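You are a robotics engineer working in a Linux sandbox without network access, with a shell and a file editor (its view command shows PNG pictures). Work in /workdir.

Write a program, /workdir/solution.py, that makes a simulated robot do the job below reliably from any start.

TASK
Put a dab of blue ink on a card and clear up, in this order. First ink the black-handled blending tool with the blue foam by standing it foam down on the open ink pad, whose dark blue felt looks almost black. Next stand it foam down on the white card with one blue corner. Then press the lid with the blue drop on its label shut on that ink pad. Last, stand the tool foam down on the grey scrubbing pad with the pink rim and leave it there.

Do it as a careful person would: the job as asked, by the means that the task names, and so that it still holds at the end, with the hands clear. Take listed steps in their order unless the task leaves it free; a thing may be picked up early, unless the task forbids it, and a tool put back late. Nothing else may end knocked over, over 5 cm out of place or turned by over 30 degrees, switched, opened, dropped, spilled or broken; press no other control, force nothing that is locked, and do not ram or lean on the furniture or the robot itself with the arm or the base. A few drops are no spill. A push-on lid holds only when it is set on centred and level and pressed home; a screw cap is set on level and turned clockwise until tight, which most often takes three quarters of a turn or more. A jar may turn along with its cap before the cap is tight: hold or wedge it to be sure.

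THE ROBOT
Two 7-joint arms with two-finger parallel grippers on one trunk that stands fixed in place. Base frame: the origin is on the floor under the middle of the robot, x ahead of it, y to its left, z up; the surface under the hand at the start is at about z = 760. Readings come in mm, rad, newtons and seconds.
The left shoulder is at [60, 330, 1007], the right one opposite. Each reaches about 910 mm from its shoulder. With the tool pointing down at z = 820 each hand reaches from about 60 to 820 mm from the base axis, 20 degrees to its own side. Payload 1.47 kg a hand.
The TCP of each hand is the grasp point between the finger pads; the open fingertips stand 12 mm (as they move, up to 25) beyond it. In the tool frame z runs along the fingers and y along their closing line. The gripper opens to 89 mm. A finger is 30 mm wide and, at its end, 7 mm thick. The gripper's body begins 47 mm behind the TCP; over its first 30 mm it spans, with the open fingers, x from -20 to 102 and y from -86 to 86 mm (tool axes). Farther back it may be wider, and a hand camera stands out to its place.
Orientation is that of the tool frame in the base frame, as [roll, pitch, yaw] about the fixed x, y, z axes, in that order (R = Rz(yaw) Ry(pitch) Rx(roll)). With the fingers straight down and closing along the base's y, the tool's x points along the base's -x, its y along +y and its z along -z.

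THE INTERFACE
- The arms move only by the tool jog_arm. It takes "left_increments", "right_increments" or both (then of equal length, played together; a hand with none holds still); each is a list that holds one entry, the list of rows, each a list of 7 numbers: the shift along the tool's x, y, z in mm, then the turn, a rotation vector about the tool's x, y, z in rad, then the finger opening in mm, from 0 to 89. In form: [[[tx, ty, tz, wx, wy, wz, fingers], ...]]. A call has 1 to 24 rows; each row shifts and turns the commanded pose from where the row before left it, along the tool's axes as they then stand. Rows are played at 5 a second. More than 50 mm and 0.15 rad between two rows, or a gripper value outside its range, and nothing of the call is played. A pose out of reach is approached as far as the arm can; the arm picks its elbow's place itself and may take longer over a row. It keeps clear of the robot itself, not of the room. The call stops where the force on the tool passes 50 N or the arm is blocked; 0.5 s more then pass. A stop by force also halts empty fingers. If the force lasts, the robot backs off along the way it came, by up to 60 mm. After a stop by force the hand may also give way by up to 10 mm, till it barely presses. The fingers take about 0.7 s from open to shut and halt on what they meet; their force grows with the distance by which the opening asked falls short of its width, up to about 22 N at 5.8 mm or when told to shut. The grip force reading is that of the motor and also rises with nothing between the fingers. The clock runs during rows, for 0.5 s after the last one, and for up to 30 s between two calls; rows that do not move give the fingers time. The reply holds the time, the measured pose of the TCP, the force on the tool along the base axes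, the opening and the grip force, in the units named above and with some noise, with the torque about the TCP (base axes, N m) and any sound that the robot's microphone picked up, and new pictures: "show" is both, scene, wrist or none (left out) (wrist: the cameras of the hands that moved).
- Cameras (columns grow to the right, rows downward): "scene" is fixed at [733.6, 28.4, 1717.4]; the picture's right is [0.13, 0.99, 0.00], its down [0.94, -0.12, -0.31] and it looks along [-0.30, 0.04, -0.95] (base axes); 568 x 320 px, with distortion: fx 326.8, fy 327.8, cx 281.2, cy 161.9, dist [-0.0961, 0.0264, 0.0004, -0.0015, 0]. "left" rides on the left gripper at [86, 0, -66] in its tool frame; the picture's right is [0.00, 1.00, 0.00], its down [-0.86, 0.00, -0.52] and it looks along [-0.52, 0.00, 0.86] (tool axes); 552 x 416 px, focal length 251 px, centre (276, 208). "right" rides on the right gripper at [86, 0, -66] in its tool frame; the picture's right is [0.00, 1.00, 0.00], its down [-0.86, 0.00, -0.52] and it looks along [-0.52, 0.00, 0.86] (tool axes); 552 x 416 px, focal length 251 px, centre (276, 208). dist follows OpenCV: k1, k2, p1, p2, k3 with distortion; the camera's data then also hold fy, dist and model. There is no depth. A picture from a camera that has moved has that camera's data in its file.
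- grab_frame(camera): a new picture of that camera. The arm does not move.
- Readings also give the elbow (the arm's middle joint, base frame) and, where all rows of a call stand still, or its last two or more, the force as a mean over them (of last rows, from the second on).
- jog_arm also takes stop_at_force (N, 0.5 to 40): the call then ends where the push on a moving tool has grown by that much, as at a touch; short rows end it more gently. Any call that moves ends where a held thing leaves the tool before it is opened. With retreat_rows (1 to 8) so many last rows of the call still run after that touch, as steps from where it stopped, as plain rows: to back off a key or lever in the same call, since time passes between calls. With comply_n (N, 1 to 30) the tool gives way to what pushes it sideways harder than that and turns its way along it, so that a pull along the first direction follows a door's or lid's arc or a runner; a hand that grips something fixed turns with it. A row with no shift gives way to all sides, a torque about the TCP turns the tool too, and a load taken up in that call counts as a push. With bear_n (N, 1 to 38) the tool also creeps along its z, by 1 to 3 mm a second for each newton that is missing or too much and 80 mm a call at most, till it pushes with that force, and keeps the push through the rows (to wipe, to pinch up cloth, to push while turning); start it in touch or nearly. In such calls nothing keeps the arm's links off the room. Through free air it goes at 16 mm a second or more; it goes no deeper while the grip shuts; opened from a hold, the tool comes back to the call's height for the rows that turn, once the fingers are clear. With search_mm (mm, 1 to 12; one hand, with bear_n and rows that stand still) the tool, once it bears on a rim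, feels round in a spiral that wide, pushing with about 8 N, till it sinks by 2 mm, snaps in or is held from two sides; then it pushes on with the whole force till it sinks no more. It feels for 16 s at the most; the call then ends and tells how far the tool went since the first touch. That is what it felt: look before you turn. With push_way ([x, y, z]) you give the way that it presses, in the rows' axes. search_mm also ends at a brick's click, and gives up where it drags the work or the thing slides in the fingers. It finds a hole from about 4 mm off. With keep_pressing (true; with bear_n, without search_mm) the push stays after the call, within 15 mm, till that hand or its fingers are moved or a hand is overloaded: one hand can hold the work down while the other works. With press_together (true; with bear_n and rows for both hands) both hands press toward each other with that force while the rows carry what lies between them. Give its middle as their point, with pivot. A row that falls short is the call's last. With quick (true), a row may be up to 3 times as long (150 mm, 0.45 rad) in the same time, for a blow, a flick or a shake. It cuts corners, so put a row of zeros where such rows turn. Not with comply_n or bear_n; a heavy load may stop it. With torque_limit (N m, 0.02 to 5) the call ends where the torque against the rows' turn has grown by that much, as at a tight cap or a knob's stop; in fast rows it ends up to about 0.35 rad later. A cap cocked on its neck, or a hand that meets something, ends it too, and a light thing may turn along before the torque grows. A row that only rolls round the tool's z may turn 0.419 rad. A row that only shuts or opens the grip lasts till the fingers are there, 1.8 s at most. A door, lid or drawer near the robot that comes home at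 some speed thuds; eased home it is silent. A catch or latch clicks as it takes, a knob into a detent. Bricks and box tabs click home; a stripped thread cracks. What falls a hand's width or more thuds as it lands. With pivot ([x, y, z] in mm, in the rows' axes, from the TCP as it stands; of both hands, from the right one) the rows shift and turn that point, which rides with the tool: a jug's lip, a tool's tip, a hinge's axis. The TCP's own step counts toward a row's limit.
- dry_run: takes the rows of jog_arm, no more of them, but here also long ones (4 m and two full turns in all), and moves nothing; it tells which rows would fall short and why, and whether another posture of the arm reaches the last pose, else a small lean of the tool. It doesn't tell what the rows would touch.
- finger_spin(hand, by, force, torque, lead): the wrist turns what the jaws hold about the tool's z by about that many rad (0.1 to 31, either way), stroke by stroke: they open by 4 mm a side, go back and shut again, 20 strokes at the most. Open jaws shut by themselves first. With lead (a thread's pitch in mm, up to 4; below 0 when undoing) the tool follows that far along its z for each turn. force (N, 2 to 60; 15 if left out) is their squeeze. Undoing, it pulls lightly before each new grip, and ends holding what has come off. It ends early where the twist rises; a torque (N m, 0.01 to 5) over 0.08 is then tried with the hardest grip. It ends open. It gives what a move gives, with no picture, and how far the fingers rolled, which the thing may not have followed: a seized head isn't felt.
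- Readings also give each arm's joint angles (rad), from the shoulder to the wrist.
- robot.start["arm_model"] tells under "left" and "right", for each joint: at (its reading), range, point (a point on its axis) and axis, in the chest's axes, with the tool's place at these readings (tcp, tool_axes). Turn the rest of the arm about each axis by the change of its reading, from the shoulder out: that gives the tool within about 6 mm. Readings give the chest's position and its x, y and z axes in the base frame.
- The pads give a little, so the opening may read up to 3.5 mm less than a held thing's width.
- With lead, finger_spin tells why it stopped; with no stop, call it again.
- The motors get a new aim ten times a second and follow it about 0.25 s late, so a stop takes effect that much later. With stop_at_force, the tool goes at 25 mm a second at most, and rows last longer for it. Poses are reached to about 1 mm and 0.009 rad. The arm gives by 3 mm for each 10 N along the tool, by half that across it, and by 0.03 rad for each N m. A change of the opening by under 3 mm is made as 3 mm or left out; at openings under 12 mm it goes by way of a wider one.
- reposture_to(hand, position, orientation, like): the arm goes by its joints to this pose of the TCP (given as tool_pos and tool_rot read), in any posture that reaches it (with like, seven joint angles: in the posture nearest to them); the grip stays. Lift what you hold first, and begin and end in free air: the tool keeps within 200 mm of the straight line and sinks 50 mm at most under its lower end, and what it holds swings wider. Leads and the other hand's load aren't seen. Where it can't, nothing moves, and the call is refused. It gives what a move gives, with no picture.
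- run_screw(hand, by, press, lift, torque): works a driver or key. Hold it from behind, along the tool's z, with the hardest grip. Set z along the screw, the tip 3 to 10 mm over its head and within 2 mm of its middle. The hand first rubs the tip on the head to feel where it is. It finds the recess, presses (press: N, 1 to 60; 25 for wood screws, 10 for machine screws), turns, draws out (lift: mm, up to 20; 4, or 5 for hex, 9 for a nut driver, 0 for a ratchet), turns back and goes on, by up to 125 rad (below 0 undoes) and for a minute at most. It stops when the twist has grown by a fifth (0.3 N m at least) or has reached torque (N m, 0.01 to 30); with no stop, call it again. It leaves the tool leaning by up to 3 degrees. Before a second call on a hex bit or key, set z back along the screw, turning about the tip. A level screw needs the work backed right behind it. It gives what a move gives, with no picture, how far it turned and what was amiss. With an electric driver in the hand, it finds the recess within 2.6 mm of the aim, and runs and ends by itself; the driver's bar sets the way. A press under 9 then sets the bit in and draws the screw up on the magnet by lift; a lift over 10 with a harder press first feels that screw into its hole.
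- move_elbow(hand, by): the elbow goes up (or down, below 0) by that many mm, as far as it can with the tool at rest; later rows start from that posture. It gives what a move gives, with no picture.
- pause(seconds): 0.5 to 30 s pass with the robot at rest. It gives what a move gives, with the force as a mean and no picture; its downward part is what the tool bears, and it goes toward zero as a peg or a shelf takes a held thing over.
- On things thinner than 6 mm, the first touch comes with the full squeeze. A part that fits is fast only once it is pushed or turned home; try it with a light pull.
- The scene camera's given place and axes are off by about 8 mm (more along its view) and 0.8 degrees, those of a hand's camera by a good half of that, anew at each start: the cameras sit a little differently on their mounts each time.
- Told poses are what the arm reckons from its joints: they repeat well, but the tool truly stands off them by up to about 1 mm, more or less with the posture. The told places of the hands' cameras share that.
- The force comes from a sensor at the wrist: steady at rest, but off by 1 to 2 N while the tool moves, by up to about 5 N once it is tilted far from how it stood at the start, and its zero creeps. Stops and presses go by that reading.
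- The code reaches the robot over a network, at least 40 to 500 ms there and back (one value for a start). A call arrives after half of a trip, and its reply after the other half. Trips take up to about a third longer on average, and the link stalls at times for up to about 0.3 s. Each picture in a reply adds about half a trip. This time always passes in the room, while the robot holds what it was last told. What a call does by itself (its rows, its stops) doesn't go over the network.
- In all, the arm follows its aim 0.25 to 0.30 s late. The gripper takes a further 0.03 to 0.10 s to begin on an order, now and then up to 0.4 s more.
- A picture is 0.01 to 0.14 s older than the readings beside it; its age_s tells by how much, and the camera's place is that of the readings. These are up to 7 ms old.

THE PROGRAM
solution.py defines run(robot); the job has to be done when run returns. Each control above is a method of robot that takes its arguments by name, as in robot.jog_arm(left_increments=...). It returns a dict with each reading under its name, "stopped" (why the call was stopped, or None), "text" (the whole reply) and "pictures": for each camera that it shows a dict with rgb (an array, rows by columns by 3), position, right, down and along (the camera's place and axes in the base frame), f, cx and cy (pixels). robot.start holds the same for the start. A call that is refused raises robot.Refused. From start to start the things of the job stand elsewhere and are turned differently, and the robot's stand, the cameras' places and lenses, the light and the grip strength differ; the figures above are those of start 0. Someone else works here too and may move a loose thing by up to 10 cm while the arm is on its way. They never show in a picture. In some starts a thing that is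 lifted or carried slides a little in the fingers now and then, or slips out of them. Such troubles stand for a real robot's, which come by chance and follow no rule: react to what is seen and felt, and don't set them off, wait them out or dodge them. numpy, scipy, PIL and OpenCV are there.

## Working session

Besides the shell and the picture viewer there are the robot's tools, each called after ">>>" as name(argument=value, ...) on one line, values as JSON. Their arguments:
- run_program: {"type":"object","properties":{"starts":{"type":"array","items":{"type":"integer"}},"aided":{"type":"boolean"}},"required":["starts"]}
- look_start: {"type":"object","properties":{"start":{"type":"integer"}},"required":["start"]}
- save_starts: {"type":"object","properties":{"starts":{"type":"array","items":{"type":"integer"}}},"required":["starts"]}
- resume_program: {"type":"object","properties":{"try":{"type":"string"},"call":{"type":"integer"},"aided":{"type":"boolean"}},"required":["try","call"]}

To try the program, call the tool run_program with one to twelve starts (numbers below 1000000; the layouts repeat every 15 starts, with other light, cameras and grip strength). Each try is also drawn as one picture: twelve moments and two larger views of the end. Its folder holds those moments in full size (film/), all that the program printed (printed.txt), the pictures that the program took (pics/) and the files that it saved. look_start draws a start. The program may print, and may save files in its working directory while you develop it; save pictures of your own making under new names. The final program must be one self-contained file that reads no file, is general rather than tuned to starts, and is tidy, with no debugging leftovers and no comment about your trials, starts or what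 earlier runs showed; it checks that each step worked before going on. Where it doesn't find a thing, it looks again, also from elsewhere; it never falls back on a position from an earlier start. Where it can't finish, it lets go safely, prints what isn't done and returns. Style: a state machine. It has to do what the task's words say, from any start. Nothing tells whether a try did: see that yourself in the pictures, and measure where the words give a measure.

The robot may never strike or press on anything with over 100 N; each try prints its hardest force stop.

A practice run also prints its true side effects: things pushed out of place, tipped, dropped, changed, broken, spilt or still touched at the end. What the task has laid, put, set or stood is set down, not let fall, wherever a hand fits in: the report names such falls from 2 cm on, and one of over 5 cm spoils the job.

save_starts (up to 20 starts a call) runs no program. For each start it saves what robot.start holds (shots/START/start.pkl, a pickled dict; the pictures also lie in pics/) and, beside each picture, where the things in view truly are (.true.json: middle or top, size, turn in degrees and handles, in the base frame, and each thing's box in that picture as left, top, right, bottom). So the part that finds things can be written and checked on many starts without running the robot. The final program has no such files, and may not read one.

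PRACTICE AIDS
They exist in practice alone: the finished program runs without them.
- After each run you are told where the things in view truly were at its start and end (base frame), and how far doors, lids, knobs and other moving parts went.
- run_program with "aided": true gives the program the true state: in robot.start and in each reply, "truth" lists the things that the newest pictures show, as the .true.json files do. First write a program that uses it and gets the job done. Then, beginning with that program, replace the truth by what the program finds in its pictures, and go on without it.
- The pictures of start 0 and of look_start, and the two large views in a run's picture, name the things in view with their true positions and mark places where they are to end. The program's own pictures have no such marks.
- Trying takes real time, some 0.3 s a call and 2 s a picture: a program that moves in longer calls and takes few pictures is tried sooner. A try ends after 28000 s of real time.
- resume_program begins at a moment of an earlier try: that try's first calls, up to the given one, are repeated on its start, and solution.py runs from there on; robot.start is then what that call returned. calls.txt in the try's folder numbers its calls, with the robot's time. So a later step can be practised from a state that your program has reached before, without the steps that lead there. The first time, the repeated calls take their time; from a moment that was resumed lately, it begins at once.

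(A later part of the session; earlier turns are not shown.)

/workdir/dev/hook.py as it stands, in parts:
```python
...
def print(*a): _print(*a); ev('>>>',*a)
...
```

```bash
cd /workdir && python - <<'E'
import re
s=open('solution.py').read()
print([s[:m.start()].count('\n')+1 for m in re.finditer(r'\n{4,}',s)])
print([i+1 for i,l in enumerate(s.split('\n')) if l!=l.rstrip()])
E
cat dev/build.sh; cat src/c_vision.py
```

```text
[]
[]
#!/bin/bash
cd /workdir; cat src/a_head.py src/b_things.py src/c_vision.py src/d_arm.py src/e_job.py > solution.py
[ "$1" = dev ] && cat dev/hook.py >> solution.py
[ -n "$2" ] && cat dev/$2 >> solution.py
python -m py_compile solution.py && python -c "import solution" && wc -l solution.py; rm -rf __pycache__
# -------------------------------------------------------------------- vision

DESK_HUE = np.array([0.225, -0.21])    # log red/green and blue/green of the wood in white light


def fingertip(opening):
    """How far the fingertips stand beyond the TCP."""
    return float(np.interp(opening, [0, 14, 40, 69, 89], [24.5, 25.2, 24.2, 18.8, 12]))


def gripper_parts(opening):
    """The convex pieces of the gripper that its own camera sees."""
    gap, tip = opening / 2, fingertip(opening)
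    sections = [(16, gap, gap + 7, tip), (16, gap, gap + 8, tip - 14), (16, gap, gap + 14, tip - 22),
                (16, gap, gap + 16, tip - 40), (22, gap - 3, gap + 28, tip - 44),
                (22, gap / 2, 0.6 * gap + 42, -52), (22, 0, 0.6 * gap + 42, -70)]
    for side in (-1, 1):
        rings = [[[x, side * y, z] for x in (-half, half) for y in (inner, outer)]
                 for half, inner, outer, z in sections]
        for ring, following in zip(rings, rings[1:]):
            yield np.array(ring + following)
    yield np.array(list(itertools.product((-20, 30), (-50, 50), (-54, -70))))


def fill(image, pixels, value):
    hull = cv2.convexHull(np.round(8 * np.clip(pixels, -3000, 3000)).astype(np.int32))
    cv2.fillConvexPoly(image, hull, value, shift=3)


def sample(image, pixels):
    return cv2.remap(image, pixels.astype(np.float32), None, cv2.INTER_LINEAR)


def soften(image):
    return cv2.blur(cv2.blur(image, (71, 71)), (71, 71))


def disc(size):
    return cv2.getStructuringElement(cv2.MORPH_ELLIPSE, (int(size) | 1,) * 2)


def told_pose(picture):
    return Pose(picture['position'], np.array([picture[k] for k in ('right', 'down', 'along')]).T)


class View:
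    """One picture of a hand camera: where it was taken from, and its colours."""

    def __init__(self, picture, lens, opening, mount, hue):
        self.rgb = np.asarray(picture['rgb'], np.float32)
        self.grey = self.rgb.mean(2)
        self.focal = picture['f']
        self.centre = np.array([picture['cx'], picture['cy']]) - 0.5
        self.told = told_pose(picture)
        self.hand = self.told * lens.inverse()
        self.remount(mount)
        self.free = np.ones(self.grey.shape, np.uint8)
        self.hide(gripper_parts(opening), self.hand)
        self.read_colours(hue)

    def remount(self, mount):
        self.eye = self.told * Pose(mount[:3], turn(mount[3:]))

    def project(self, points):
        q = (points - self.eye.p) @ self.eye.R
        return self.centre + self.focal * q[..., :2] / np.maximum(q[..., 2:], 1e-3)

    def onto(self, pixels, z):
        """Where these pixels' rays meet the height z."""
        flat = (pixels - self.centre) / self.focal
        rays = np.concatenate([flat, np.ones_like(flat[..., :1])], -1) @ self.eye.R.T
        return self.eye.p + rays * (z - self.eye.p[2]) / np.minimum(rays[..., 2:], -1e-3)

    def hide(self, parts, pose):
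        """Leave what these parts cover out of all later measuring."""
        covered = np.zeros_like(self.free)
        for points in parts:
            fill(covered, self.project(pose(points)), 1)
        self.free[cv2.dilate(covered, disc(7)) > 0] = 0

    def read_colours(self, hue):
        """Rate each pixel from -1 to 1 for each colour, with the desk as the standard."""
        r, g, b = cv2.split(np.log(cv2.GaussianBlur(self.rgb, (0, 0), 0.8) + 4))
        hues = np.dstack([r - g, b - g])
        desk = self.free > 0
        self.hue = np.median(hues[desk], 0) if hue is None else hue
        desk &= np.abs(hues - self.hue).max(2) < 0.08
        weight = desk.astype(np.float32) + 0.02
        light = g - soften(np.where(desk, g, np.median(g[desk] if desk.any() else g)) * weight) / soften(weight)
        unclipped = np.clip((252 - self.rgb.min(2, keepdims=True)) / 15, 0, 1)
        red, blue = cv2.split(np.float32((hues - self.hue + DESK_HUE) * unclipped))
        warm, purple = (red - blue) / 2, red + blue
        self.bluish = blue - np.maximum(red, 0)
        tests = {
            'black': [(-0.05 - light - 2.4 * np.maximum(warm, 0)) / 0.2, (0.3 + warm) / 0.1],
            'pale': [(light + 0.25) / 0.2, (0.11 - warm) / 0.05, (0.25 - purple) / 0.1],
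            'tan': [(light + 0.6) / 0.2, (warm - 0.07) / 0.04, (0.1 * np.maximum(light, 0) - 0.095 - purple) / 0.04],
            'blue': [(light + 0.8) / 0.2, (-0.15 - warm) / 0.08, (purple - 0.05) / 0.08],
            'pink': [(light + 1.0) / 0.2, (warm - 0.02) / 0.05, (purple - 0.22) / 0.1]}
        self.colour = {name: np.clip(np.min(terms, 0), -1, 1) for name, terms in tests.items()}


def calibrate(views, spot):
    """Find the desk's height and the camera's mounting error from overlapping pictures.

    They are the values with which all pictures put the grain of the desk
    around spot in the same place. The mounting error is given as a function
    of the height that is settled on.
    """
    half, patch = 260, 20
    grid = np.dstack(np.meshgrid(spot[0] + np.arange(-half, half), spot[1] + np.arange(-half, half)))
    told = np.r_[np.zeros(6), spot[2]]
    scale = np.array([1, 1, 1, 0.005, 0.005, 0.005, 1])
    guess = told
    for reach in (20, 10, 4):
        plans = []
        for view in views:
            view.remount(guess[:6])
            pixels = view.project(np.dstack([grid, np.full(grid.shape[:2], guess[6])]))
            plan = np.log(sample(view.grey, pixels) + 10)
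            seen = sample(cv2.erode(view.free, disc(2 * reach + 5)), pixels)
            seen = cv2.erode(seen, np.ones((2 * patch + 7,) * 2, np.uint8), borderValue=0)
            plans.append((view, cv2.GaussianBlur(plan, (0, 0), 1.6) - cv2.GaussianBlur(plan, (0, 0), 6), seen))
        pairs = []
        for (one, plan, seen), (other, other_plan, other_seen) in itertools.combinations(plans, 2):
            matches = []
            wide = patch + reach
            for row, col in itertools.product(range(wide, 2 * half - wide - 1, patch), repeat=2):
                if seen[row, col] and other_seen[row, col]:
                    match = match_patch(plan[row - patch:row + patch + 1, col - patch:col + patch + 1],
                                        other_plan[row - wide:row + wide + 1, col - wide:col + wide + 1])
                    if match:
                        here = np.r_[grid[row, col], guess[6]]
                        matches.append((one.project(here), other.project(here + np.r_[match[0], 0]), match[1]))
            if matches:
                pairs.append((one, other, *map(np.array, zip(*matches))))

        def misfit(x):
            for view in views:
                view.remount(x[:6])
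            gaps = [np.einsum('nk,nkl->nl', (one.onto(a, x[6]) - other.onto(b, x[6]))[:, :2], weight).ravel()
                    for one, other, a, b, weight in pairs]
            return np.concatenate(gaps + [(x - told) / (10 * scale)])

        for loss in ('soft_l1', 'cauchy'):
            guess = least_squares(misfit, guess, loss=loss, x_scale=scale).x

    def mount_for(desk):
        return least_squares(lambda x: misfit(np.r_[x, desk]), guess[:6], loss='cauchy', x_scale=scale[:6]).x

    return guess[6], mount_for


def match_patch(patch, area):
    """Where the patch lies in the area, from its middle, with a 2 x 2 weight; or None."""
    scores = cv2.matchTemplate(area, patch, cv2.TM_CCOEFF_NORMED)
    _, best, _, (col, row) = cv2.minMaxLoc(scores)
    if best < 0.6 or min(col, row) == 0 or max(col, row) == len(scores) - 1:
        return None
    n = scores[row - 1:row + 2, col - 1:col + 2]
    mixed = (n[0, 2] + n[2, 0] - n[2, 2] - n[0, 0]) / 4
    sharpness = np.array([[2 * best - n[1, 0] - n[1, 2], mixed], [mixed, 2 * best - n[0, 1] - n[2, 1]]])
    if np.linalg.eigvalsh(sharpness)[0] < 1e-3:
        return None
    fine = np.linalg.solve(sharpness, [(n[1, 2] - n[1, 0]) / 2, (n[2, 1] - n[0, 1]) / 2])
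    if np.abs(fine).max() > 1.5:
        return None
    return fine + [col, row] - len(scores) // 2, 2.5 * np.linalg.cholesky(sharpness / max(1 - best, 0.08))


class Matcher:
    """Tells how well a thing, drawn at some pose, agrees with the colours in some views."""

    def __init__(self, thing, views, near):
        self.thing, self.views = thing, views
        self.colours = list(dict.fromkeys(colour for colour, _ in thing.parts))
        self.points = np.vstack([points for _, points in thing.parts])
        self.ends = np.cumsum([0] + [len(points) for _, points in thing.parts])
        self.ratings = [np.dstack([0 * view.grey] + [self.rating(view, colour, near) for colour in self.colours])
                        for view in views]

    def rating(self, view, colour, near):
        if colour.startswith('not'):
            return -view.colour[colour[4:]] * view.free
        rating = view.colour[colour] * view.free
        if self.thing is TOOL:      # against a wide patch of its own colour a part tells nothing
            radius = (23 if colour == 'tan' else 15) * view.focal / norm(near - view.eye.p)
            core = cv2.distanceTransform(np.uint8(rating > 0), cv2.DIST_L2, 5) > radius
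            wide = cv2.distanceTransform(np.uint8(~core), cv2.DIST_L2, 5) < 1.2 * radius
            rating[wide & (rating > 0)] = 0.1
        return rating

    def drawings(self, pose):
        """For each view: the thing's colour numbers, their ratings, and which pixels are in sight."""
        for view, ratings in zip(self.views, self.ratings):
            pixels = view.project(pose(self.points))
            size = np.array(view.grey.shape[::-1])
            low = np.clip(pixels.min(0), 0, size - 1).astype(int)
            high = np.clip(pixels.max(0) + 2, low + 1, size).astype(int)
            window = np.s_[low[1]:high[1], low[0]:high[0]]
            drawing = np.zeros((high - low)[::-1], np.uint8)
            from_above = pose.inverse()(view.eye.p)[2] > self.thing.middle[2] / 2
            for k in range(len(self.thing.parts))[::1 if from_above else -1]:
                number = self.colours.index(self.thing.parts[k][0]) + 1
                fill(drawing, pixels[self.ends[k]:self.ends[k + 1]] - low, number)
            yield drawing, np.take_along_axis(ratings[window], drawing[..., None], 2)[..., 0], view.free[window]

    def score(self, pose):
        """The pixels that agree, less those that do not."""
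        return sum(rated.sum() for _, rated, _ in self.drawings(pose))

    def agreement(self, pose):
        """The mean rating of each colour's visible pixels, in the view where it is worst."""
        bins = len(self.colours) + 1
        return np.min([np.bincount(drawing.ravel(), rated.ravel(), bins)
                       / (np.bincount(drawing.ravel(), free.ravel(), bins) + 10)
                       for drawing, rated, free in self.drawings(pose)], 0)[1:]

    def accepts(self, pose, share):
        """Is this share of the thing in sight, and does it look as it should?"""
        span = np.linspace(-0.45, 0.45, 7)
        points = pose(np.array(list(itertools.product(span, span, (0.1, 0.5, 0.9)))) * self.thing.size)
        sight = min(sample(view.free, view.project(points)[None]).mean() for view in self.views)
        return sight > share and all(self.agreement(pose) > self.thing.least)

    def refine(self, pose, ways):
        """Climb to the best pose; the rows of ways are first steps, as for Pose.nudged."""
        ways = np.array(ways, float)
        x = np.zeros(len(ways))
        for step in (1.0, 0.4):
            simplex = x + step * np.vstack([0 * x, np.eye(len(x))])
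            options = dict(initial_simplex=simplex, xatol=0.04, fatol=np.inf, maxfev=250)
            x = minimize(lambda x: 5 * x @ x - self.score(pose.nudged(x @ ways, self.thing.middle)), x,
                         method='Nelder-Mead', options=options).x
        return pose.nudged(x @ ways, self.thing.middle)


STEPS = np.diag([5, 5, 5, 0.12, 0.12, 0.12])
SLIDE = STEPS[[0, 1, 5]]
FREE_DOUBT = np.array([20, 20, 20, 0.5, 0.5, 0.5])
FLAT_DOUBT = np.array([20, 20, 20, 1e-4, 1e-4, 0.5])


def tool_ways(pose):
    """The five ways in which the tool can be seen to move."""
    return np.vstack([STEPS[:3], np.c_[np.zeros((2, 3)), 0.12 * pose.R[:, :2].T]])


def bare_desk(view, grid):
    """At which of these places does the view show nothing but the desk?"""
    bare = np.max([view.colour[name] for name in ('black', 'pale', 'pink')], 0) < 0
    return cv2.medianBlur(sample(np.uint8(bare) * view.free, view.project(grid)), 3) > 0


def patches(view, thing, floor):
    """The middles of the patches in a view that could be the thing's key colour."""
    z = floor + thing.key_height
    grid = np.dstack(np.meshgrid(np.arange(330, 950, 2.0), np.arange(-650, 650, 2.0), z))
    plan = sample(np.maximum(view.colour[thing.key], 0) * view.free, view.project(grid))
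    width = int(thing.key_size / 2) | 1
    if thing is TOOL:      # the handle hides the middle of the drum; labels are of its colour, but wide
        plan = cv2.morphologyEx(cv2.medianBlur(plan, 3), cv2.MORPH_CLOSE, disc(width + 2))
        plan -= np.minimum(plan, cv2.dilate(cv2.erode(plan, disc(2 * width + 1)), disc(3 * width)))
    strength = cv2.blur(plan, (width, width)) - 0.8 * cv2.blur(plan, (2 * width + 1,) * 2)
    found = []
    while len(found) < (12 if thing is TOOL else 4):
        _, best, _, (col, row) = cv2.minMaxLoc(strength)
        if best < 0.12:
            break
        found.append(grid[row, col])
        cv2.circle(strength, (col, row), width, 0, -1)
    return found


def guesses(thing, patch, floor):
    """The poses in which the thing would show its key colour at this patch."""
    foot = np.r_[patch[:2], floor]
    if thing is not TOOL:
        key = np.array([23, -3, 0]) if thing is LID else np.zeros(3)
        return [level(foot, yaw) * Pose(-key) for yaw in rad(np.arange(0, 360 if thing is LID else 180, 10))]
    lying = Pose([0, 0, LYING_HEIGHT], turn([0, LYING_TILT, 0])) * Pose(-DRUM)
    return [level(foot)] + [level(foot, yaw) * lying for yaw in rad(np.arange(0, 360, 12))]


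def is_right_one(view, thing, pose, familiar):
    """Does it show the blue that tells it from others of its kind, as far as this view can tell?"""
    if thing is TOOL:
        if pose.tilt < UPRIGHT:
            return familiar
        eye = pose.inverse()(view.eye.p)
        foam = lathe(*itertools.product((-2, 0, 2), (12, 14, 16)))
        blue = np.sort(sample(view.bluish, view.project(pose(foam))[None])[0])[-6]
        return blue > (0.16 if eye[2] < 0 and norm(eye) < 280 else -0.06)
    if thing is CARD and not familiar:
        corners = np.stack([outline(*(CARD.size[:2] - 2 * np.array(inset)), 0, 1)[::5]
                            for inset in itertools.product((2, 4, 6, 9), repeat=2)], 1)
        pixels = view.project(pose(corners))
        red, _, blue = cv2.split(sample(view.rgb, pixels) + 4)
        paper = (blue > 0.8 * np.median(blue)) & (sample(view.free, pixels) > 0)
        tints = np.sort(np.sort(np.where(paper, np.log(blue / red), -1))[:, -3:].mean(1))
        return tints[2] > -0.5 and tints[3] > tints[2] + 0.06
    return True


def search(view, thing, desk, last=None):
    """The pose of the thing in a view, or None; last is where it was seen before."""
    likely = np.clip(last.p[2], desk, desk + PAD.height) if last and last.tilt < UPRIGHT else desk
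    possible = (desk, desk + 10) if thing is LID and last else (desk,)
    for floor in [likely] + [z for z in possible if abs(z - likely) > 4]:
        found = []
        for poses in [guesses(thing, patch, floor) for patch in patches(view, thing, floor)] + [[last]] * bool(last):
            matcher = Matcher(thing, [view], poses[0].p)
            pose = matcher.refine(max(poses, key=matcher.score), SLIDE)
            familiar = last is not None and norm(pose.p - last.p) < 200
            if matcher.accepts(pose, 0.7 if familiar else 0.9) and is_right_one(view, thing, pose, familiar):
                found.append((familiar + np.mean(matcher.agreement(pose)), pose))
        if found:
            return max(found, key=lambda entry: entry[0])[1]
    return None


def trace(view, thing, pose, doubt):
    """Fit the lid's label or the pad's flange to its edges in a view, to a fraction of a pixel.

    doubt bounds the change of the pose, as for Pose.nudged. Gives None where the edges are not there.
    """
    half, margin, rising = (LABEL / 2, 4, -1) if thing is LID else (FLANGE / 2, 9, 1)
    points, outward = [], []
    for axis, side in itertools.product((0, 1), (-1, 1)):
        normal, along = side * np.eye(3)[axis], np.eye(3)[1 - axis]
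        faces_eye = pose.inverse()(view.eye.p) @ normal > half[axis]
        z = LID.height if thing is LID else 0 if faces_eye else FLANGE_HEIGHT
        for t in np.arange(margin - half[1 - axis], half[1 - axis] - margin, 1.5):
            points.append([half[axis] * normal + (t + d) * along + z * UP for d in (-0.5, 0, 0.5)])
            outward.append(normal)
    points, outward = np.array(points), np.array(outward)
    x = np.zeros(6)
    for reach in (7, 4, 2.5):
        pixels = view.project(pose.nudged(x, thing.middle)(points))
        beyond = view.project(pose.nudged(x, thing.middle)(points[:, 1] + outward)) - pixels[:, 1]
        normals = (pixels[:, 2] - pixels[:, 0])[:, ::-1] * [1, -1]
        normals *= (np.sign((normals * beyond).sum(1)) / norm(normals, axis=1))[:, None]
        offsets = np.arange(-reach - 1, reach + 1.1, 0.25)
        lines = [pixels[:, k, None] + offsets[:, None] * normals[:, None] for k in range(3)]
        profile = np.mean([sample(view.grey, line) for line in lines], 0)
        slope = rising * gaussian_filter1d(profile, 3, axis=1, order=1)
        peak = slope[:, 4:-4].argmax(1) + 4
        before, at, after = (slope[np.arange(len(peak)), peak + d] for d in (-1, 0, 1))
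        edge = offsets[peak] + 0.125 * (after - before) / np.maximum(2 * at - before - after, 1e-6)
        seen = sample(view.free, lines[1]).min(1) > 0
        good = seen & (at > 0.015 * profile.mean(1)) & (at >= np.maximum(before, after))
        target = pixels[:, 1] + edge[:, None] * normals

        def gaps(x):
            return ((view.project(pose.nudged(x, thing.middle)(points[:, 1])) - target) * normals).sum(1)[good]

        x = least_squares(lambda x: np.r_[gaps(x), x / doubt], x, loss='soft_l1' if reach > 5 else 'cauchy',
                          f_scale=0.4, x_scale=STEPS.diagonal()).x
    close = np.abs(gaps(x)) < 0.8
    if close.sum() < 0.7 * seen.sum() or np.abs(outward[good][close]).sum(0)[:2].min() < 15:
        return None
    return pose.nudged(x, thing.middle)


def find_in_hand(view, thing, expected):
    """The pose of a held thing, which may have slid or swung between the fingers; or None."""
    matcher = Matcher(thing, [view], expected.p)
    hand, between = view.hand, expected.inverse()(view.hand([0, 0, 15]))
    slips = [np.r_[hand.R @ [x, 0, z], hand.R[:, 1] * swing]
             for x, z, swing in itertools.product((0, -7, 7), (0, -7, 7, 14), (0, -0.25, 0.25, -0.5, 0.5))]
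    pose = max((expected.nudged(slip, between) for slip in slips),
               key=lambda pose: matcher.score(pose) - 20 * norm(pose.p - expected.p))
    if thing is LID:
        ways = np.array([np.r_[5 * hand.R[:, 0], 0, 0, 0], np.r_[5 * hand.R[:, 2], 0, 0, 0],
                         np.r_[0, 0, 0, 0.12 * hand.R[:, 1]]])
        pose = trace(view, LID, expected, FREE_DOUBT) or trace(view, LID, matcher.refine(pose, ways), FREE_DOUBT)
    else:
        pose = matcher.refine(pose, tool_ways(pose))
    return pose if pose and matcher.accepts(pose, 0.3) else None
```

>>> run_program(starts=[600012,615013,630014,645000,660001,675002,690003,705004,720005,735007,750008,765010])

```text
start 600012: the program ran to its end; ended at 319 s after 167 calls; force stops 0; side effects: none; picture: runs/054_start600012/film.png
truly, at the start (base frame, mm): blending tool for blue ink middle [653.0, -106.0, 773.0], turned -84.0 degrees; blue ink pad middle [614.0, 126.0, 768.0], turned 163.0 degrees; white card with a blue corner middle [639.0, -24.0, 761.0], its own corners [[570.0, 31.0, 760.0], [569.0, -77.0, 760.0], [709.0, -78.0, 760.0], [709.0, 30.0, 760.0]], 100% lying open; stamp scrubbing pad middle [570.0, -350.0, 767.0], turned 171.0 degrees; blue foam pad middle [692.0, -101.0, 779.0], turned -84.0 degrees; blue ink pad lid middle [734.0, 151.0, 767.0], turned -64.0 degrees; ink roller middle [617.0, -470.0, 767.0], turned -90.0 degrees
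truly, at the end (base frame, mm): blending tool for blue ink middle [569.0, -351.0, 816.0], turned -149.0 degrees; white card with a blue corner middle [639.0, -23.0, 761.0], its own corners [[569.0, 31.0, 760.0], [569.0, -77.0, 760.0], [708.0, -77.0, 760.0], [709.0, 31.0, 760.0]], 100% lying open; stamp scrubbing pad middle [570.0, -350.0, 767.0], turned 171.0 degrees; stamping platform lid middle [628.0, 680.0, 773.0], turned to -0.5 degrees (shut 0.0, open 171.0); ink roller middle [617.0, -470.0, 767.0], turned -90.0 degrees; craft heat tool middle [646.0, -585.0, 785.0], turned -90.0 degrees; stamping platform middle [631.0, 680.0, 769.0], turned -90.0 degrees; cream card middle [620.0, 465.0, 761.0], its own corners [[552.0, 521.0, 760.0], [548.0, 413.0, 760.0], [688.0, 408.0, 760.0], [692.0, 516.0, 760.0]], 100% lying open; blue foam pad middle [569.0, -351.0, 777.0], turned -149.0 degrees; rubber roller middle [684.0, -470.0, 776.0], turned to 1.8 degrees (shut 0.0, open 360.0)
truly, parts that move: heat tool switch turns from -12 (shut) to 12 (open) degrees: -12 at the start, -12 to -12 on the way, -12 at the end; rubber roller turns from 0 (shut) to 360 (open) degrees: 1.8 at the start, 1.8 to 1.8 on the way, 1.8 at the end; stamping platform lid turns from 0 (shut) to 171 (open) degrees: -0.5 at the start, -0.5 to -0.5 on the way, -0.5 at the end
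Done: stand the tool on the ink pad
Done: stand the tool on the card
The lid snapped home.
Done: press the lid shut on the ink pad
Done: leave the tool on the scrubbing pad
All done.

start 615013: the program ran to its end; ended at 358 s after 166 calls; force stops 0; side effects: none; picture: runs/054_start615013/film.png
truly, at the start (base frame, mm): blending tool for blue ink middle [753.0, -56.0, 773.0], turned -84.0 degrees; blue ink pad middle [647.0, 176.0, 768.0], turned 114.0 degrees; white card with a blue corner middle [739.0, 26.0, 761.0], its own corners [[670.0, 81.0, 760.0], [669.0, -27.0, 760.0], [809.0, -28.0, 760.0], [809.0, 80.0, 760.0]], 100% lying open; stamp scrubbing pad middle [612.0, -139.0, 767.0], turned 110.0 degrees; blue ink pad lid middle [834.0, 201.0, 767.0], turned -64.0 degrees; cream card middle [720.0, 515.0, 761.0], its own corners [[652.0, 571.0, 760.0], [648.0, 463.0, 760.0], [788.0, 458.0, 760.0], [792.0, 566.0, 760.0]], 100% lying open
truly, at the end (base frame, mm): blending tool for blue ink middle [614.0, -137.0, 816.0], turned -167.0 degrees; blue ink pad middle [640.0, 176.0, 768.0], turned 114.0 degrees; white card with a blue corner middle [739.0, 26.0, 761.0], its own corners [[669.0, 81.0, 760.0], [669.0, -27.0, 760.0], [808.0, -28.0, 760.0], [809.0, 80.0, 760.0]], 100% lying open; stamp scrubbing pad middle [612.0, -139.0, 767.0], turned 110.0 degrees; embosser lever middle [717.0, -740.0, 875.0], turned to -0.0 degrees (shut 0.0, open 33.0); cream card middle [720.0, 515.0, 761.0], its own corners [[652.0, 571.0, 760.0], [648.0, 463.0, 760.0], [788.0, 458.0, 760.0], [792.0, 566.0, 760.0]], 100% lying open; stamping platform lid middle [728.0, 730.0, 773.0], turned to -0.5 degrees (shut 0.0, open 171.0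); ink roller middle [717.0, -420.0, 767.0], turned -90.0 degrees; craft heat tool middle [746.0, -535.0, 785.0], turned -90.0 degrees; stamping platform middle [731.0, 730.0, 769.0], turned -90.0 degrees; seal embosser middle [737.0, -740.0, 803.0], turned -90.0 degrees; embosser die middle [760.0, -740.0, 783.0], slid to -0.0 (shut 0.0, open 8.0); heat tool switch middle [805.0, -536.0, 815.0], turned to -12.0 degrees (shut -12.0, open 12.0)
truly, parts that move: embosser lever turns from 0 (shut) to 33 (open) degrees: -0 at the start, -0 to -0 on the way, -0 at the end; embosser die slides from 0 (shut) to 8 (open) mm: -0 at the start, -0 to -0 on the way, -0 at the end; heat tool switch turns from -12 (shut) to 12 (open) degrees: -12 at the start, -12 to -12 on the way, -12 at the end; stamping platform lid turns from 0 (shut) to 171 (open) degrees: -0.5 at the start, -0.5 to -0.5 on the way, -0.5 at the end; rubber roller turns from 0 (shut) to 360 (open) degrees: 1.8 at the start, 1.8 to 1.8 on the way, 1.8 at the end
Done: stand the tool on the ink pad
Done: stand the tool on the card
The lid snapped home.
Done: press the lid shut on the ink pad
Done: leave the tool on the scrubbing pad
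All done.

start 630014: the program ran to its end; ended at 391 s after 192 calls; force stops 0; side effects: none; picture: runs/054_start630014/film.png
truly, at the start (base frame, mm): blending tool for blue ink middle [703.0, -106.0, 773.0], turned -84.0 degrees; blue ink pad middle [662.0, 122.0, 768.0], turned 53.0 degrees; white card with a blue corner middle [689.0, -24.0, 761.0], its own corners [[620.0, 31.0, 760.0], [619.0, -77.0, 760.0], [759.0, -78.0, 760.0], [759.0, 30.0, 760.0]], 100% lying open; stamp scrubbing pad middle [525.0, -260.0, 767.0], turned 169.0 degrees; ink roller middle [667.0, -470.0, 767.0], turned -90.0 degrees; blue foam pad middle [742.0, -101.0, 779.0], turned -84.0 degrees; rubber roller middle [734.0, -470.0, 776.0], turned to 1.8 degrees (shut 0.0, open 360.0); blue ink pad lid middle [784.0, 151.0, 767.0], turned -64.0 degrees; craft heat tool middle [696.0, -585.0, 785.0], turned -90.0 degrees
truly, at the end (base frame, mm): blending tool for blue ink middle [529.0, -256.0, 816.0], turned -164.0 degrees; white card with a blue corner middle [689.0, -23.0, 761.0], its own corners [[619.0, 31.0, 760.0], [619.0, -77.0, 760.0], [758.0, -78.0, 760.0], [759.0, 30.0, 760.0]], 100% lying open; stamp scrubbing pad middle [525.0, -260.0, 767.0], turned 169.0 degrees; ink roller middle [667.0, -470.0, 767.0], turned -90.0 degrees; rubber roller middle [734.0, -470.0, 776.0], turned to 1.8 degrees (shut 0.0, open 360.0); blue foam pad middle [529.0, -256.0, 777.0], turned -164.0 degrees
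truly, parts that move: rubber roller turns from 0 (shut) to 360 (open) degrees: 1.8 at the start, 1.8 to 1.8 on the way, 1.8 at the end; heat tool switch turns from -12 (shut) to 12 (open) degrees: -12 at the start, -12 to -12 on the way, -12 at the end; stamping platform lid turns from 0 (shut) to 171 (open) degrees: -0.5 at the start, -0.5 to -0.5 on the way, -0.5 at the end; tool stand turntable turns from 0 (shut) to 360 (open) degrees: -0 at the start, -0 to -0 on the way, -0 at the end
Done: stand the tool on the ink pad
Done: stand the tool on the card
The lid snapped home.
Done: press the lid shut on the ink pad
Done: leave the tool on the scrubbing pad
All done.

start 645000: the program ran to its end; ended at 301 s after 166 calls; force stops 0; side effects: none; picture: runs/054_start645000/film.png
truly, at the start (base frame, mm): blending tool for blue ink middle [703.0, -56.0, 773.0], turned -84.0 degrees; blue ink pad middle [615.0, 142.0, 768.0], turned 81.0 degrees; white card with a blue corner middle [689.0, 26.0, 761.0], its own corners [[620.0, 81.0, 760.0], [619.0, -27.0, 760.0], [759.0, -28.0, 760.0], [759.0, 80.0, 760.0]], 100% lying open; stamp scrubbing pad middle [413.0, -134.0, 767.0], turned 8.0 degrees; ink roller middle [667.0, -420.0, 767.0], turned -90.0 degrees; blue foam pad middle [742.0, -51.0, 779.0], turned -84.0 degrees
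truly, at the end (base frame, mm): blending tool for blue ink middle [411.0, -136.0, 816.0], turned -162.0 degrees; white card with a blue corner middle [688.0, 27.0, 761.0], its own corners [[619.0, 81.0, 760.0], [618.0, -27.0, 760.0], [758.0, -28.0, 760.0], [758.0, 80.0, 760.0]], 100% lying open; stamp scrubbing pad middle [413.0, -134.0, 767.0], turned 8.0 degrees; embosser lever middle [667.0, -740.0, 875.0], turned to -0.0 degrees (shut 0.0, open 33.0); cream card middle [670.0, 515.0, 761.0], its own corners [[602.0, 571.0, 760.0], [598.0, 463.0, 760.0], [738.0, 458.0, 760.0], [742.0, 566.0, 760.0]], 100% lying open; stamping platform lid middle [678.0, 730.0, 773.0], turned to -0.5 degrees (shut 0.0, open 171.0); craft heat tool middle [696.0, -535.0, 785.0], turned -90.0 degrees; ink roller middle [667.0, -420.0, 767.0], turned -90.0 degrees; stamping platform middle [681.0, 730.0, 769.0], turned -90.0 degrees; seal embosser middle [687.0, -740.0, 803.0], turned -90.0 degrees; embosser die middle [710.0, -740.0, 783.0], slid to -0.0 (shut 0.0, open 8.0); heat tool switch middle [755.0, -536.0, 815.0], turned to -12.0 degrees (shut -12.0, open 12.0); rubber roller middle [734.0, -420.0, 776.0], turned to 1.8 degrees (shut 0.0, open 360.0)
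truly, parts that move: embosser lever turns from 0 (shut) to 33 (open) degrees: -0 at the start, -0 to -0 on the way, -0 at the end; embosser die slides from 0 (shut) to 8 (open) mm: -0 at the start, -0 to -0 on the way, -0 at the end; heat tool switch turns from -12 (shut) to 12 (open) degrees: -12 at the start, -12 to -12 on the way, -12 at the end; rubber roller turns from 0 (shut) to 360 (open) degrees: 1.8 at the start, 1.8 to 1.8 on the way, 1.8 at the end; stamping platform lid turns from 0 (shut) to 171 (open) degrees: -0.5 at the start, -0.5 to -0.5 on the way, -0.5 at the end
Done: stand the tool on the ink pad
Done: stand the tool on the card
The lid snapped home.
Done: press the lid shut on the ink pad
Done: leave the tool on the scrubbing pad
All done.

start 660001: the program ran to its end; ended at 326 s after 162 calls; force stops 0; side effects: none; picture: runs/054_start660001/film.png
truly, at the start (base frame, mm): blending tool for blue ink middle [653.0, -56.0, 773.0], turned -84.0 degrees; blue ink pad middle [645.0, 158.0, 768.0], turned -59.0 degrees; white card with a blue corner middle [639.0, 26.0, 761.0], its own corners [[570.0, 81.0, 760.0], [569.0, -27.0, 760.0], [709.0, -28.0, 760.0], [709.0, 80.0, 760.0]], 100% lying open; stamp scrubbing pad middle [630.0, -244.0, 767.0], turned 73.0 degrees; blue foam pad middle [692.0, -51.0, 779.0], turned -84.0 degrees; ink roller middle [617.0, -420.0, 767.0], turned -90.0 degrees; rubber roller middle [684.0, -420.0, 776.0], turned to 1.8 degrees (shut 0.0, open 360.0)
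truly, at the end (base frame, mm): blending tool for blue ink middle [630.0, -244.0, 816.0], turned -166.0 degrees; white card with a blue corner middle [639.0, 27.0, 761.0], its own corners [[569.0, 81.0, 760.0], [569.0, -27.0, 760.0], [709.0, -27.0, 760.0], [709.0, 81.0, 760.0]], 100% lying open; stamp scrubbing pad middle [630.0, -244.0, 767.0], turned 73.0 degrees; cream card middle [620.0, 515.0, 761.0], its own corners [[552.0, 571.0, 760.0], [548.0, 463.0, 760.0], [688.0, 458.0, 760.0], [692.0, 566.0, 760.0]], 100% lying open; craft heat tool middle [646.0, -535.0, 785.0], turned -90.0 degrees; stamping platform lid middle [628.0, 730.0, 773.0], turned to -0.5 degrees (shut 0.0, open 171.0); stamping platform middle [631.0, 730.0, 769.0], turned -90.0 degrees; ink roller middle [617.0, -420.0, 767.0], turned -90.0 degrees; rubber roller middle [684.0, -420.0, 776.0], turned to 1.8 degrees (shut 0.0, open 360.0)
truly, parts that move: rubber roller turns from 0 (shut) to 360 (open) degrees: 1.8 at the start, 1.8 to 1.8 on the way, 1.8 at the end; heat tool switch turns from -12 (shut) to 12 (open) degrees: -12 at the start, -12 to -12 on the way, -12 at the end; stamping platform lid turns from 0 (shut) to 171 (open) degrees: -0.5 at the start, -0.5 to -0.5 on the way, -0.5 at the end
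Done: stand the tool on the ink pad
Done: stand the tool on the card
The lid snapped home.
Done: press the lid shut on the ink pad
Done: leave the tool on the scrubbing pad
All done.

start 675002: the program ran to its end; ended at 360 s after 188 calls; force stops 0; side effects: none; picture: runs/054_start675002/film.png
truly, at the start (base frame, mm): blending tool for blue ink middle [703.0, -106.0, 773.0], turned -84.0 degrees; blue ink pad middle [587.0, 107.0, 768.0], turned 49.0 degrees; white card with a blue corner middle [689.0, -24.0, 761.0], its own corners [[620.0, 31.0, 760.0], [619.0, -77.0, 760.0], [759.0, -78.0, 760.0], [759.0, 30.0, 760.0]], 100% lying open; stamp scrubbing pad middle [447.0, -162.0, 767.0], turned 32.0 degrees; blue foam pad middle [742.0, -101.0, 779.0], turned -84.0 degrees; blue ink pad lid middle [784.0, 151.0, 767.0], turned -64.0 degrees
truly, at the end (base frame, mm): blending tool for blue ink middle [448.0, -160.0, 816.0], turned -136.0 degrees; white card with a blue corner middle [689.0, -23.0, 761.0], its own corners [[619.0, 31.0, 760.0], [619.0, -77.0, 760.0], [759.0, -77.0, 760.0], [759.0, 31.0, 760.0]], 100% lying open; stamp scrubbing pad middle [447.0, -162.0, 767.0], turned 32.0 degrees; ink roller middle [667.0, -470.0, 767.0], turned -90.0 degrees; stamping platform lid middle [678.0, 680.0, 773.0], turned to -0.5 degrees (shut 0.0, open 171.0); stamping platform middle [681.0, 680.0, 769.0], turned -90.0 degrees; craft heat tool middle [696.0, -585.0, 785.0], turned -90.0 degrees; cream card middle [670.0, 465.0, 761.0], its own corners [[602.0, 521.0, 760.0], [598.0, 413.0, 760.0], [738.0, 408.0, 760.0], [742.0, 516.0, 760.0]], 100% lying open; seal embosser middle [687.0, -790.0, 803.0], turned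 -90.0 degrees
truly, parts that move: heat tool switch turns from -12 (shut) to 12 (open) degrees: -12 at the start, -12 to -12 on the way, -12 at the end; rubber roller turns from 0 (shut) to 360 (open) degrees: 1.8 at the start, 1.8 to 1.8 on the way, 1.8 at the end; stamping platform lid turns from 0 (shut) to 171 (open) degrees: -0.5 at the start, -0.5 to -0.5 on the way, -0.5 at the end
Done: stand the tool on the ink pad
Done: stand the tool on the card
seat_lid: the lid slipped out of the fingers
The lid snapped home.
Done: press the lid shut on the ink pad
Done: leave the tool on the scrubbing pad
All done.

start 690003: the program ran to its end; ended at 336 s after 172 calls; force stops 0; side effects: none; picture: runs/054_start690003/film.png
truly, at the start (base frame, mm): blending tool for blue ink middle [703.0, -106.0, 773.0], turned -84.0 degrees; blue ink pad middle [645.0, 119.0, 768.0], turned -163.0 degrees; white card with a blue corner middle [689.0, -24.0, 761.0], its own corners [[620.0, 31.0, 760.0], [619.0, -77.0, 760.0], [759.0, -78.0, 760.0], [759.0, 30.0, 760.0]], 100% lying open; stamp scrubbing pad middle [570.0, -329.0, 767.0], turned 46.0 degrees; blue foam pad middle [742.0, -101.0, 779.0], turned -84.0 degrees; ink roller middle [667.0, -470.0, 767.0], turned -90.0 degrees
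truly, at the end (base frame, mm): blending tool for blue ink middle [571.0, -330.0, 816.0], turned -165.0 degrees; white card with a blue corner middle [688.0, -23.0, 761.0], its own corners [[619.0, 31.0, 760.0], [618.0, -77.0, 760.0], [758.0, -78.0, 760.0], [758.0, 30.0, 760.0]], 100% lying open; stamp scrubbing pad middle [570.0, -329.0, 767.0], turned 46.0 degrees; ink roller middle [667.0, -470.0, 767.0], turned -90.0 degrees; stamping platform lid middle [678.0, 680.0, 773.0], turned to -0.5 degrees (shut 0.0, open 171.0); stamping platform middle [681.0, 680.0, 769.0], turned -90.0 degrees; craft heat tool middle [696.0, -585.0, 785.0], turned -90.0 degrees; cream card middle [670.0, 465.0, 761.0], its own corners [[602.0, 521.0, 760.0], [598.0, 413.0, 760.0], [738.0, 408.0, 760.0], [742.0, 516.0, 760.0]], 100% lying open; blue foam pad middle [571.0, -330.0, 777.0], turned -165.0 degrees; heat tool switch middle [755.0, -586.0, 815.0], turned to -12.0 degrees (shut -12.0, open 12.0); rubber roller middle [734.0, -470.0, 776.0], turned to 1.8 degrees (shut 0.0, open 360.0)
truly, parts that move: heat tool switch turns from -12 (shut) to 12 (open) degrees: -12 at the start, -12 to -12 on the way, -12 at the end; rubber roller turns from 0 (shut) to 360 (open) degrees: 1.8 at the start, 1.8 to 1.8 on the way, 1.8 at the end; stamping platform lid turns from 0 (shut) to 171 (open) degrees: -0.5 at the start, -0.5 to -0.5 on the way, -0.5 at the end
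Done: stand the tool on the ink pad
Done: stand the tool on the card
The lid snapped home.
Done: press the lid shut on the ink pad
Done: leave the tool on the scrubbing pad
All done.

start 705004: the program ran to its end; ended at 358 s after 168 calls; force stops 0; side effects: none; picture: runs/054_start705004/film.png
truly, at the start (base frame, mm): blending tool for blue ink middle [753.0, -156.0, 773.0], turned -84.0 degrees; blue ink pad middle [690.0, 43.0, 768.0], turned -124.0 degrees; white card with a blue corner middle [739.0, -74.0, 761.0], its own corners [[670.0, -19.0, 760.0], [669.0, -127.0, 760.0], [809.0, -128.0, 760.0], [809.0, -20.0, 760.0]], 100% lying open; stamp scrubbing pad middle [655.0, -255.0, 767.0], turned -171.0 degrees; cream card middle [720.0, 415.0, 761.0], its own corners [[652.0, 471.0, 760.0], [648.0, 363.0, 760.0], [788.0, 358.0, 760.0], [792.0, 466.0, 760.0]], 100% lying open; ink roller middle [717.0, -520.0, 767.0], turned -90.0 degrees; blue foam pad middle [791.0, -151.0, 779.0], turned -84.0 degrees; blue ink pad lid middle [834.0, 101.0, 767.0], turned -64.0 degrees; rubber roller middle [784.0, -520.0, 776.0], turned to 1.8 degrees (shut 0.0, open 360.0)
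truly, at the end (base frame, mm): blending tool for blue ink middle [655.0, -258.0, 816.0], turned -164.0 degrees; white card with a blue corner middle [739.0, -73.0, 761.0], its own corners [[669.0, -19.0, 760.0], [669.0, -127.0, 760.0], [808.0, -128.0, 760.0], [809.0, -20.0, 760.0]], 100% lying open; stamp scrubbing pad middle [655.0, -255.0, 767.0], turned -171.0 degrees; ink roller middle [717.0, -520.0, 767.0], turned -90.0 degrees; stamping platform lid middle [728.0, 630.0, 773.0], turned to -0.5 degrees (shut 0.0, open 171.0); stamping platform middle [731.0, 630.0, 769.0], turned -90.0 degrees; embosser lever middle [717.0, -840.0, 875.0], turned to -0.0 degrees (shut 0.0, open 33.0); craft heat tool middle [746.0, -635.0, 785.0], turned -90.0 degrees; cream card middle [720.0, 415.0, 761.0], its own corners [[652.0, 471.0, 760.0], [648.0, 363.0, 760.0], [788.0, 358.0, 760.0], [792.0, 466.0, 760.0]], 100% lying open; heat tool switch middle [805.0, -636.0, 815.0], turned to -12.0 degrees (shut -12.0, open 12.0); rubber roller middle [784.0, -520.0, 776.0], turned to 1.8 degrees (shut 0.0, open 360.0)
truly, parts that move: rubber roller turns from 0 (shut) to 360 (open) degrees: 1.8 at the start, 1.8 to 1.8 on the way, 1.8 at the end; embosser lever turns from 0 (shut) to 33 (open) degrees: -0 at the start, -0 to -0 on the way, -0 at the end; heat tool switch turns from -12 (shut) to 12 (open) degrees: -12 at the start, -12 to -12 on the way, -12 at the end; stamping platform lid turns from 0 (shut) to 171 (open) degrees: -0.5 at the start, -0.5 to -0.5 on the way, -0.5 at the end
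Done: stand the tool on the ink pad
Done: stand the tool on the card
The lid snapped home.
Done: press the lid shut on the ink pad
Done: leave the tool on the scrubbing pad
All done.

start 720005: the program ran to its end; ended at 317 s after 167 calls; force stops 0; side effects: none; picture: runs/054_start720005/film.png
truly, at the start (base frame, mm): blending tool for blue ink middle [703.0, -106.0, 773.0], turned -84.0 degrees; blue ink pad middle [588.0, 119.0, 768.0], turned -48.0 degrees; white card with a blue corner middle [689.0, -24.0, 761.0], its own corners [[620.0, 31.0, 760.0], [619.0, -77.0, 760.0], [759.0, -78.0, 760.0], [759.0, 30.0, 760.0]], 100% lying open; stamp scrubbing pad middle [477.0, -239.0, 767.0], turned 93.0 degrees; ink roller middle [667.0, -470.0, 767.0], turned -90.0 degrees; rubber roller middle [734.0, -470.0, 776.0], turned to 1.8 degrees (shut 0.0, open 360.0); craft heat tool middle [696.0, -585.0, 785.0], turned -90.0 degrees; heat tool switch middle [755.0, -586.0, 815.0], turned to -12.0 degrees (shut -12.0, open 12.0); blue ink pad lid middle [784.0, 151.0, 767.0], turned -64.0 degrees; rubber stamp middle [905.0, -300.0, 772.0], turned -76.0 degrees; black ink pad lid middle [904.0, -165.0, 772.0], turned -106.0 degrees; star stamp middle [905.0, -390.0, 772.0], turned -117.0 degrees; black ink pad middle [904.0, -165.0, 768.0], turned -106.0 degrees
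truly, at the end (base frame, mm): blending tool for blue ink middle [476.0, -243.0, 816.0], turned -144.0 degrees; white card with a blue corner middle [689.0, -23.0, 761.0], its own corners [[619.0, 31.0, 760.0], [619.0, -77.0, 760.0], [758.0, -77.0, 760.0], [758.0, 31.0, 760.0]], 100% lying open; stamp scrubbing pad middle [477.0, -239.0, 767.0], turned 93.0 degrees; embosser lever middle [667.0, -790.0, 875.0], turned to -0.0 degrees (shut 0.0, open 33.0); ink roller middle [667.0, -470.0, 767.0], turned -90.0 degrees; stamping platform lid middle [678.0, 680.0, 773.0], turned to -0.5 degrees (shut 0.0, open 171.0); stamping platform middle [681.0, 680.0, 769.0], turned -90.0 degrees; craft heat tool middle [696.0, -585.0, 785.0], turned -90.0 degrees; cream card middle [670.0, 465.0, 761.0], its own corners [[602.0, 521.0, 760.0], [598.0, 413.0, 760.0], [738.0, 408.0, 760.0], [742.0, 516.0, 760.0]], 100% lying open; heat tool switch middle [755.0, -586.0, 815.0], turned to -12.0 degrees (shut -12.0, open 12.0); seal embosser middle [687.0, -790.0, 803.0], turned -90.0 degrees; rubber roller middle [734.0, -470.0, 776.0], turned to 1.8 degrees (shut 0.0, open 360.0); embosser die middle [710.0, -790.0, 783.0], slid to -0.0 (shut 0.0, open 8.0); blue foam pad middle [476.0, -243.0, 777.0], turned -144.0 degrees
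truly, parts that move: rubber roller turns from 0 (shut) to 360 (open) degrees: 1.8 at the start, 1.8 to 1.8 on the way, 1.8 at the end; heat tool switch turns from -12 (shut) to 12 (open) degrees: -12 at the start, -12 to -12 on the way, -12 at the end; embosser lever turns from 0 (shut) to 33 (open) degrees: -0 at the start, -0 to -0 on the way, -0 at the end; embosser die slides from 0 (shut) to 8 (open) mm: -0 at the start, -0 to -0 on the way, -0 at the end; stamping platform lid turns from 0 (shut) to 171 (open) degrees: -0.5 at the start, -0.5 to -0.5 on the way, -0.5 at the end
Done: stand the tool on the ink pad
Done: stand the tool on the card
The lid snapped home.
Done: press the lid shut on the ink pad
Done: leave the tool on the scrubbing pad
All done.

start 735007: the program ran to its end; ended at 326 s after 172 calls; force stops 0; side effects: none; picture: runs/054_start735007/film.png
truly, at the start (base frame, mm): blending tool for blue ink middle [753.0, -156.0, 773.0], turned -84.0 degrees; blue ink pad middle [665.0, 48.0, 768.0], turned -7.0 degrees; white card with a blue corner middle [739.0, -74.0, 761.0], its own corners [[670.0, -19.0, 760.0], [669.0, -127.0, 760.0], [809.0, -128.0, 760.0], [809.0, -20.0, 760.0]], 100% lying open; stamp scrubbing pad middle [577.0, -208.0, 767.0], turned -161.0 degrees
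truly, at the end (base frame, mm): blending tool for blue ink middle [576.0, -207.0, 816.0], turned -162.0 degrees; white card with a blue corner middle [738.0, -73.0, 761.0], its own corners [[669.0, -18.0, 760.0], [668.0, -126.0, 760.0], [808.0, -128.0, 760.0], [809.0, -20.0, 760.0]], 100% lying open; stamp scrubbing pad middle [577.0, -208.0, 767.0], turned -161.0 degrees; ink roller middle [717.0, -520.0, 767.0], turned -90.0 degrees; stamping platform lid middle [728.0, 630.0, 773.0], turned to -0.5 degrees (shut 0.0, open 171.0); stamping platform middle [731.0, 630.0, 769.0], turned -90.0 degrees; embosser lever middle [717.0, -840.0, 875.0], turned to -0.0 degrees (shut 0.0, open 33.0); craft heat tool middle [746.0, -635.0, 785.0], turned -90.0 degrees; cream card middle [720.0, 415.0, 761.0], its own corners [[652.0, 471.0, 760.0], [648.0, 363.0, 760.0], [788.0, 358.0, 760.0], [792.0, 466.0, 760.0]], 100% lying open; heat tool switch middle [805.0, -636.0, 815.0], turned to -12.0 degrees (shut -12.0, open 12.0); rubber roller middle [784.0, -520.0, 776.0], turned to 1.8 degrees (shut 0.0, open 360.0)
truly, parts that move: embosser lever turns from 0 (shut) to 33 (open) degrees: -0 at the start, -0 to -0 on the way, -0 at the end; heat tool switch turns from -12 (shut) to 12 (open) degrees: -12 at the start, -12 to -12 on the way, -12 at the end; rubber roller turns from 0 (shut) to 360 (open) degrees: 1.8 at the start, 1.8 to 1.8 on the way, 1.8 at the end; stamping platform lid turns from 0 (shut) to 171 (open) degrees: -0.5 at the start, -0.5 to -0.5 on the way, -0.5 at the end
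Done: stand the tool on the ink pad
Done: stand the tool on the card
The lid snapped home.
Done: press the lid shut on the ink pad
Done: leave the tool on the scrubbing pad
All done.

start 750008: the program ran to its end; ended at 360 s after 191 calls; force stops 0; side effects: none; picture: runs/054_start750008/film.png
truly, at the start (base frame, mm): blending tool for blue ink middle [753.0, -106.0, 773.0], turned -84.0 degrees; blue ink pad middle [698.0, 98.0, 768.0], turned 51.0 degrees; white card with a blue corner middle [739.0, -24.0, 761.0], its own corners [[670.0, 31.0, 760.0], [669.0, -77.0, 760.0], [809.0, -78.0, 760.0], [809.0, 30.0, 760.0]], 100% lying open; stamp scrubbing pad middle [517.0, -241.0, 767.0], turned 21.0 degrees; ink roller middle [717.0, -470.0, 767.0], turned -90.0 degrees
truly, at the end (base frame, mm): blending tool for blue ink middle [515.0, -242.0, 816.0], turned -172.0 degrees; white card with a blue corner middle [738.0, -24.0, 761.0], its own corners [[669.0, 31.0, 760.0], [668.0, -77.0, 760.0], [807.0, -78.0, 760.0], [808.0, 30.0, 760.0]], 100% lying open; stamp scrubbing pad middle [517.0, -241.0, 767.0], turned 21.0 degrees; ink roller middle [717.0, -470.0, 767.0], turned -90.0 degrees; cream card middle [720.0, 465.0, 761.0], its own corners [[652.0, 521.0, 760.0], [648.0, 413.0, 760.0], [788.0, 408.0, 760.0], [792.0, 516.0, 760.0]], 100% lying open; craft heat tool middle [746.0, -585.0, 785.0], turned -90.0 degrees; blue foam pad middle [515.0, -242.0, 777.0], turned -172.0 degrees; heat tool switch middle [805.0, -586.0, 815.0], turned to -12.0 degrees (shut -12.0, open 12.0)
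truly, parts that move: heat tool switch turns from -12 (shut) to 12 (open) degrees: -12 at the start, -12 to -12 on the way, -12 at the end; rubber roller turns from 0 (shut) to 360 (open) degrees: 1.8 at the start, 1.8 to 1.8 on the way, 1.8 at the end; stamping platform lid turns from 0 (shut) to 171 (open) degrees: -0.5 at the start, -0.5 to -0.5 on the way, -0.5 at the end
Done: stand the tool on the ink pad
Done: stand the tool on the card
seat_lid: the lid slipped out of the fingers
The lid snapped home.
Done: press the lid shut on the ink pad
Done: leave the tool on the scrubbing pad
All done.

start 765010: the program ran to its end; ended at 305 s after 173 calls; force stops 0; side effects: none; picture: runs/054_start765010/film.png
truly, at the start (base frame, mm): blending tool for blue ink middle [753.0, -156.0, 773.0], turned -84.0 degrees; blue ink pad middle [745.0, 58.0, 768.0], turned -59.0 degrees; white card with a blue corner middle [739.0, -74.0, 761.0], its own corners [[670.0, -19.0, 760.0], [669.0, -127.0, 760.0], [809.0, -128.0, 760.0], [809.0, -20.0, 760.0]], 100% lying open; stamp scrubbing pad middle [596.0, -200.0, 767.0], turned 160.0 degrees; blue foam pad middle [791.0, -151.0, 779.0], turned -84.0 degrees
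truly, at the end (base frame, mm): blending tool for blue ink middle [597.0, -196.0, 816.0], turned 180.0 degrees; white card with a blue corner middle [738.0, -74.0, 761.0], its own corners [[668.0, -20.0, 760.0], [668.0, -128.0, 760.0], [808.0, -128.0, 760.0], [808.0, -20.0, 760.0]], 100% lying open; stamp scrubbing pad middle [596.0, -200.0, 767.0], turned 160.0 degrees; ink roller middle [717.0, -520.0, 767.0], turned -90.0 degrees; stamping platform lid middle [728.0, 630.0, 773.0], turned to -0.5 degrees (shut 0.0, open 171.0); stamping platform middle [731.0, 630.0, 769.0], turned -90.0 degrees; craft heat tool middle [746.0, -635.0, 785.0], turned -90.0 degrees; cream card middle [720.0, 415.0, 761.0], its own corners [[652.0, 471.0, 760.0], [648.0, 363.0, 760.0], [788.0, 358.0, 760.0], [792.0, 466.0, 760.0]], 100% lying open; heat tool switch middle [805.0, -636.0, 815.0], turned to -12.0 degrees (shut -12.0, open 12.0); rubber roller middle [784.0, -520.0, 776.0], turned to 1.8 degrees (shut 0.0, open 360.0)
truly, parts that move: heat tool switch turns from -12 (shut) to 12 (open) degrees: -12 at the start, -12 to -12 on the way, -12 at the end; rubber roller turns from 0 (shut) to 360 (open) degrees: 1.8 at the start, 1.8 to 1.8 on the way, 1.8 at the end; stamping platform lid turns from 0 (shut) to 171 (open) degrees: -0.5 at the start, -0.5 to -0.5 on the way, -0.5 at the end; tool stand turntable turns from 0 (shut) to 360 (open) degrees: -0 at the start, -0 to -0 on the way, -0 at the end
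Done: stand the tool on the ink pad
Done: stand the tool on the card
The lid snapped home.
Done: press the lid shut on the ink pad
Done: leave the tool on the scrubbing pad
All done.
```

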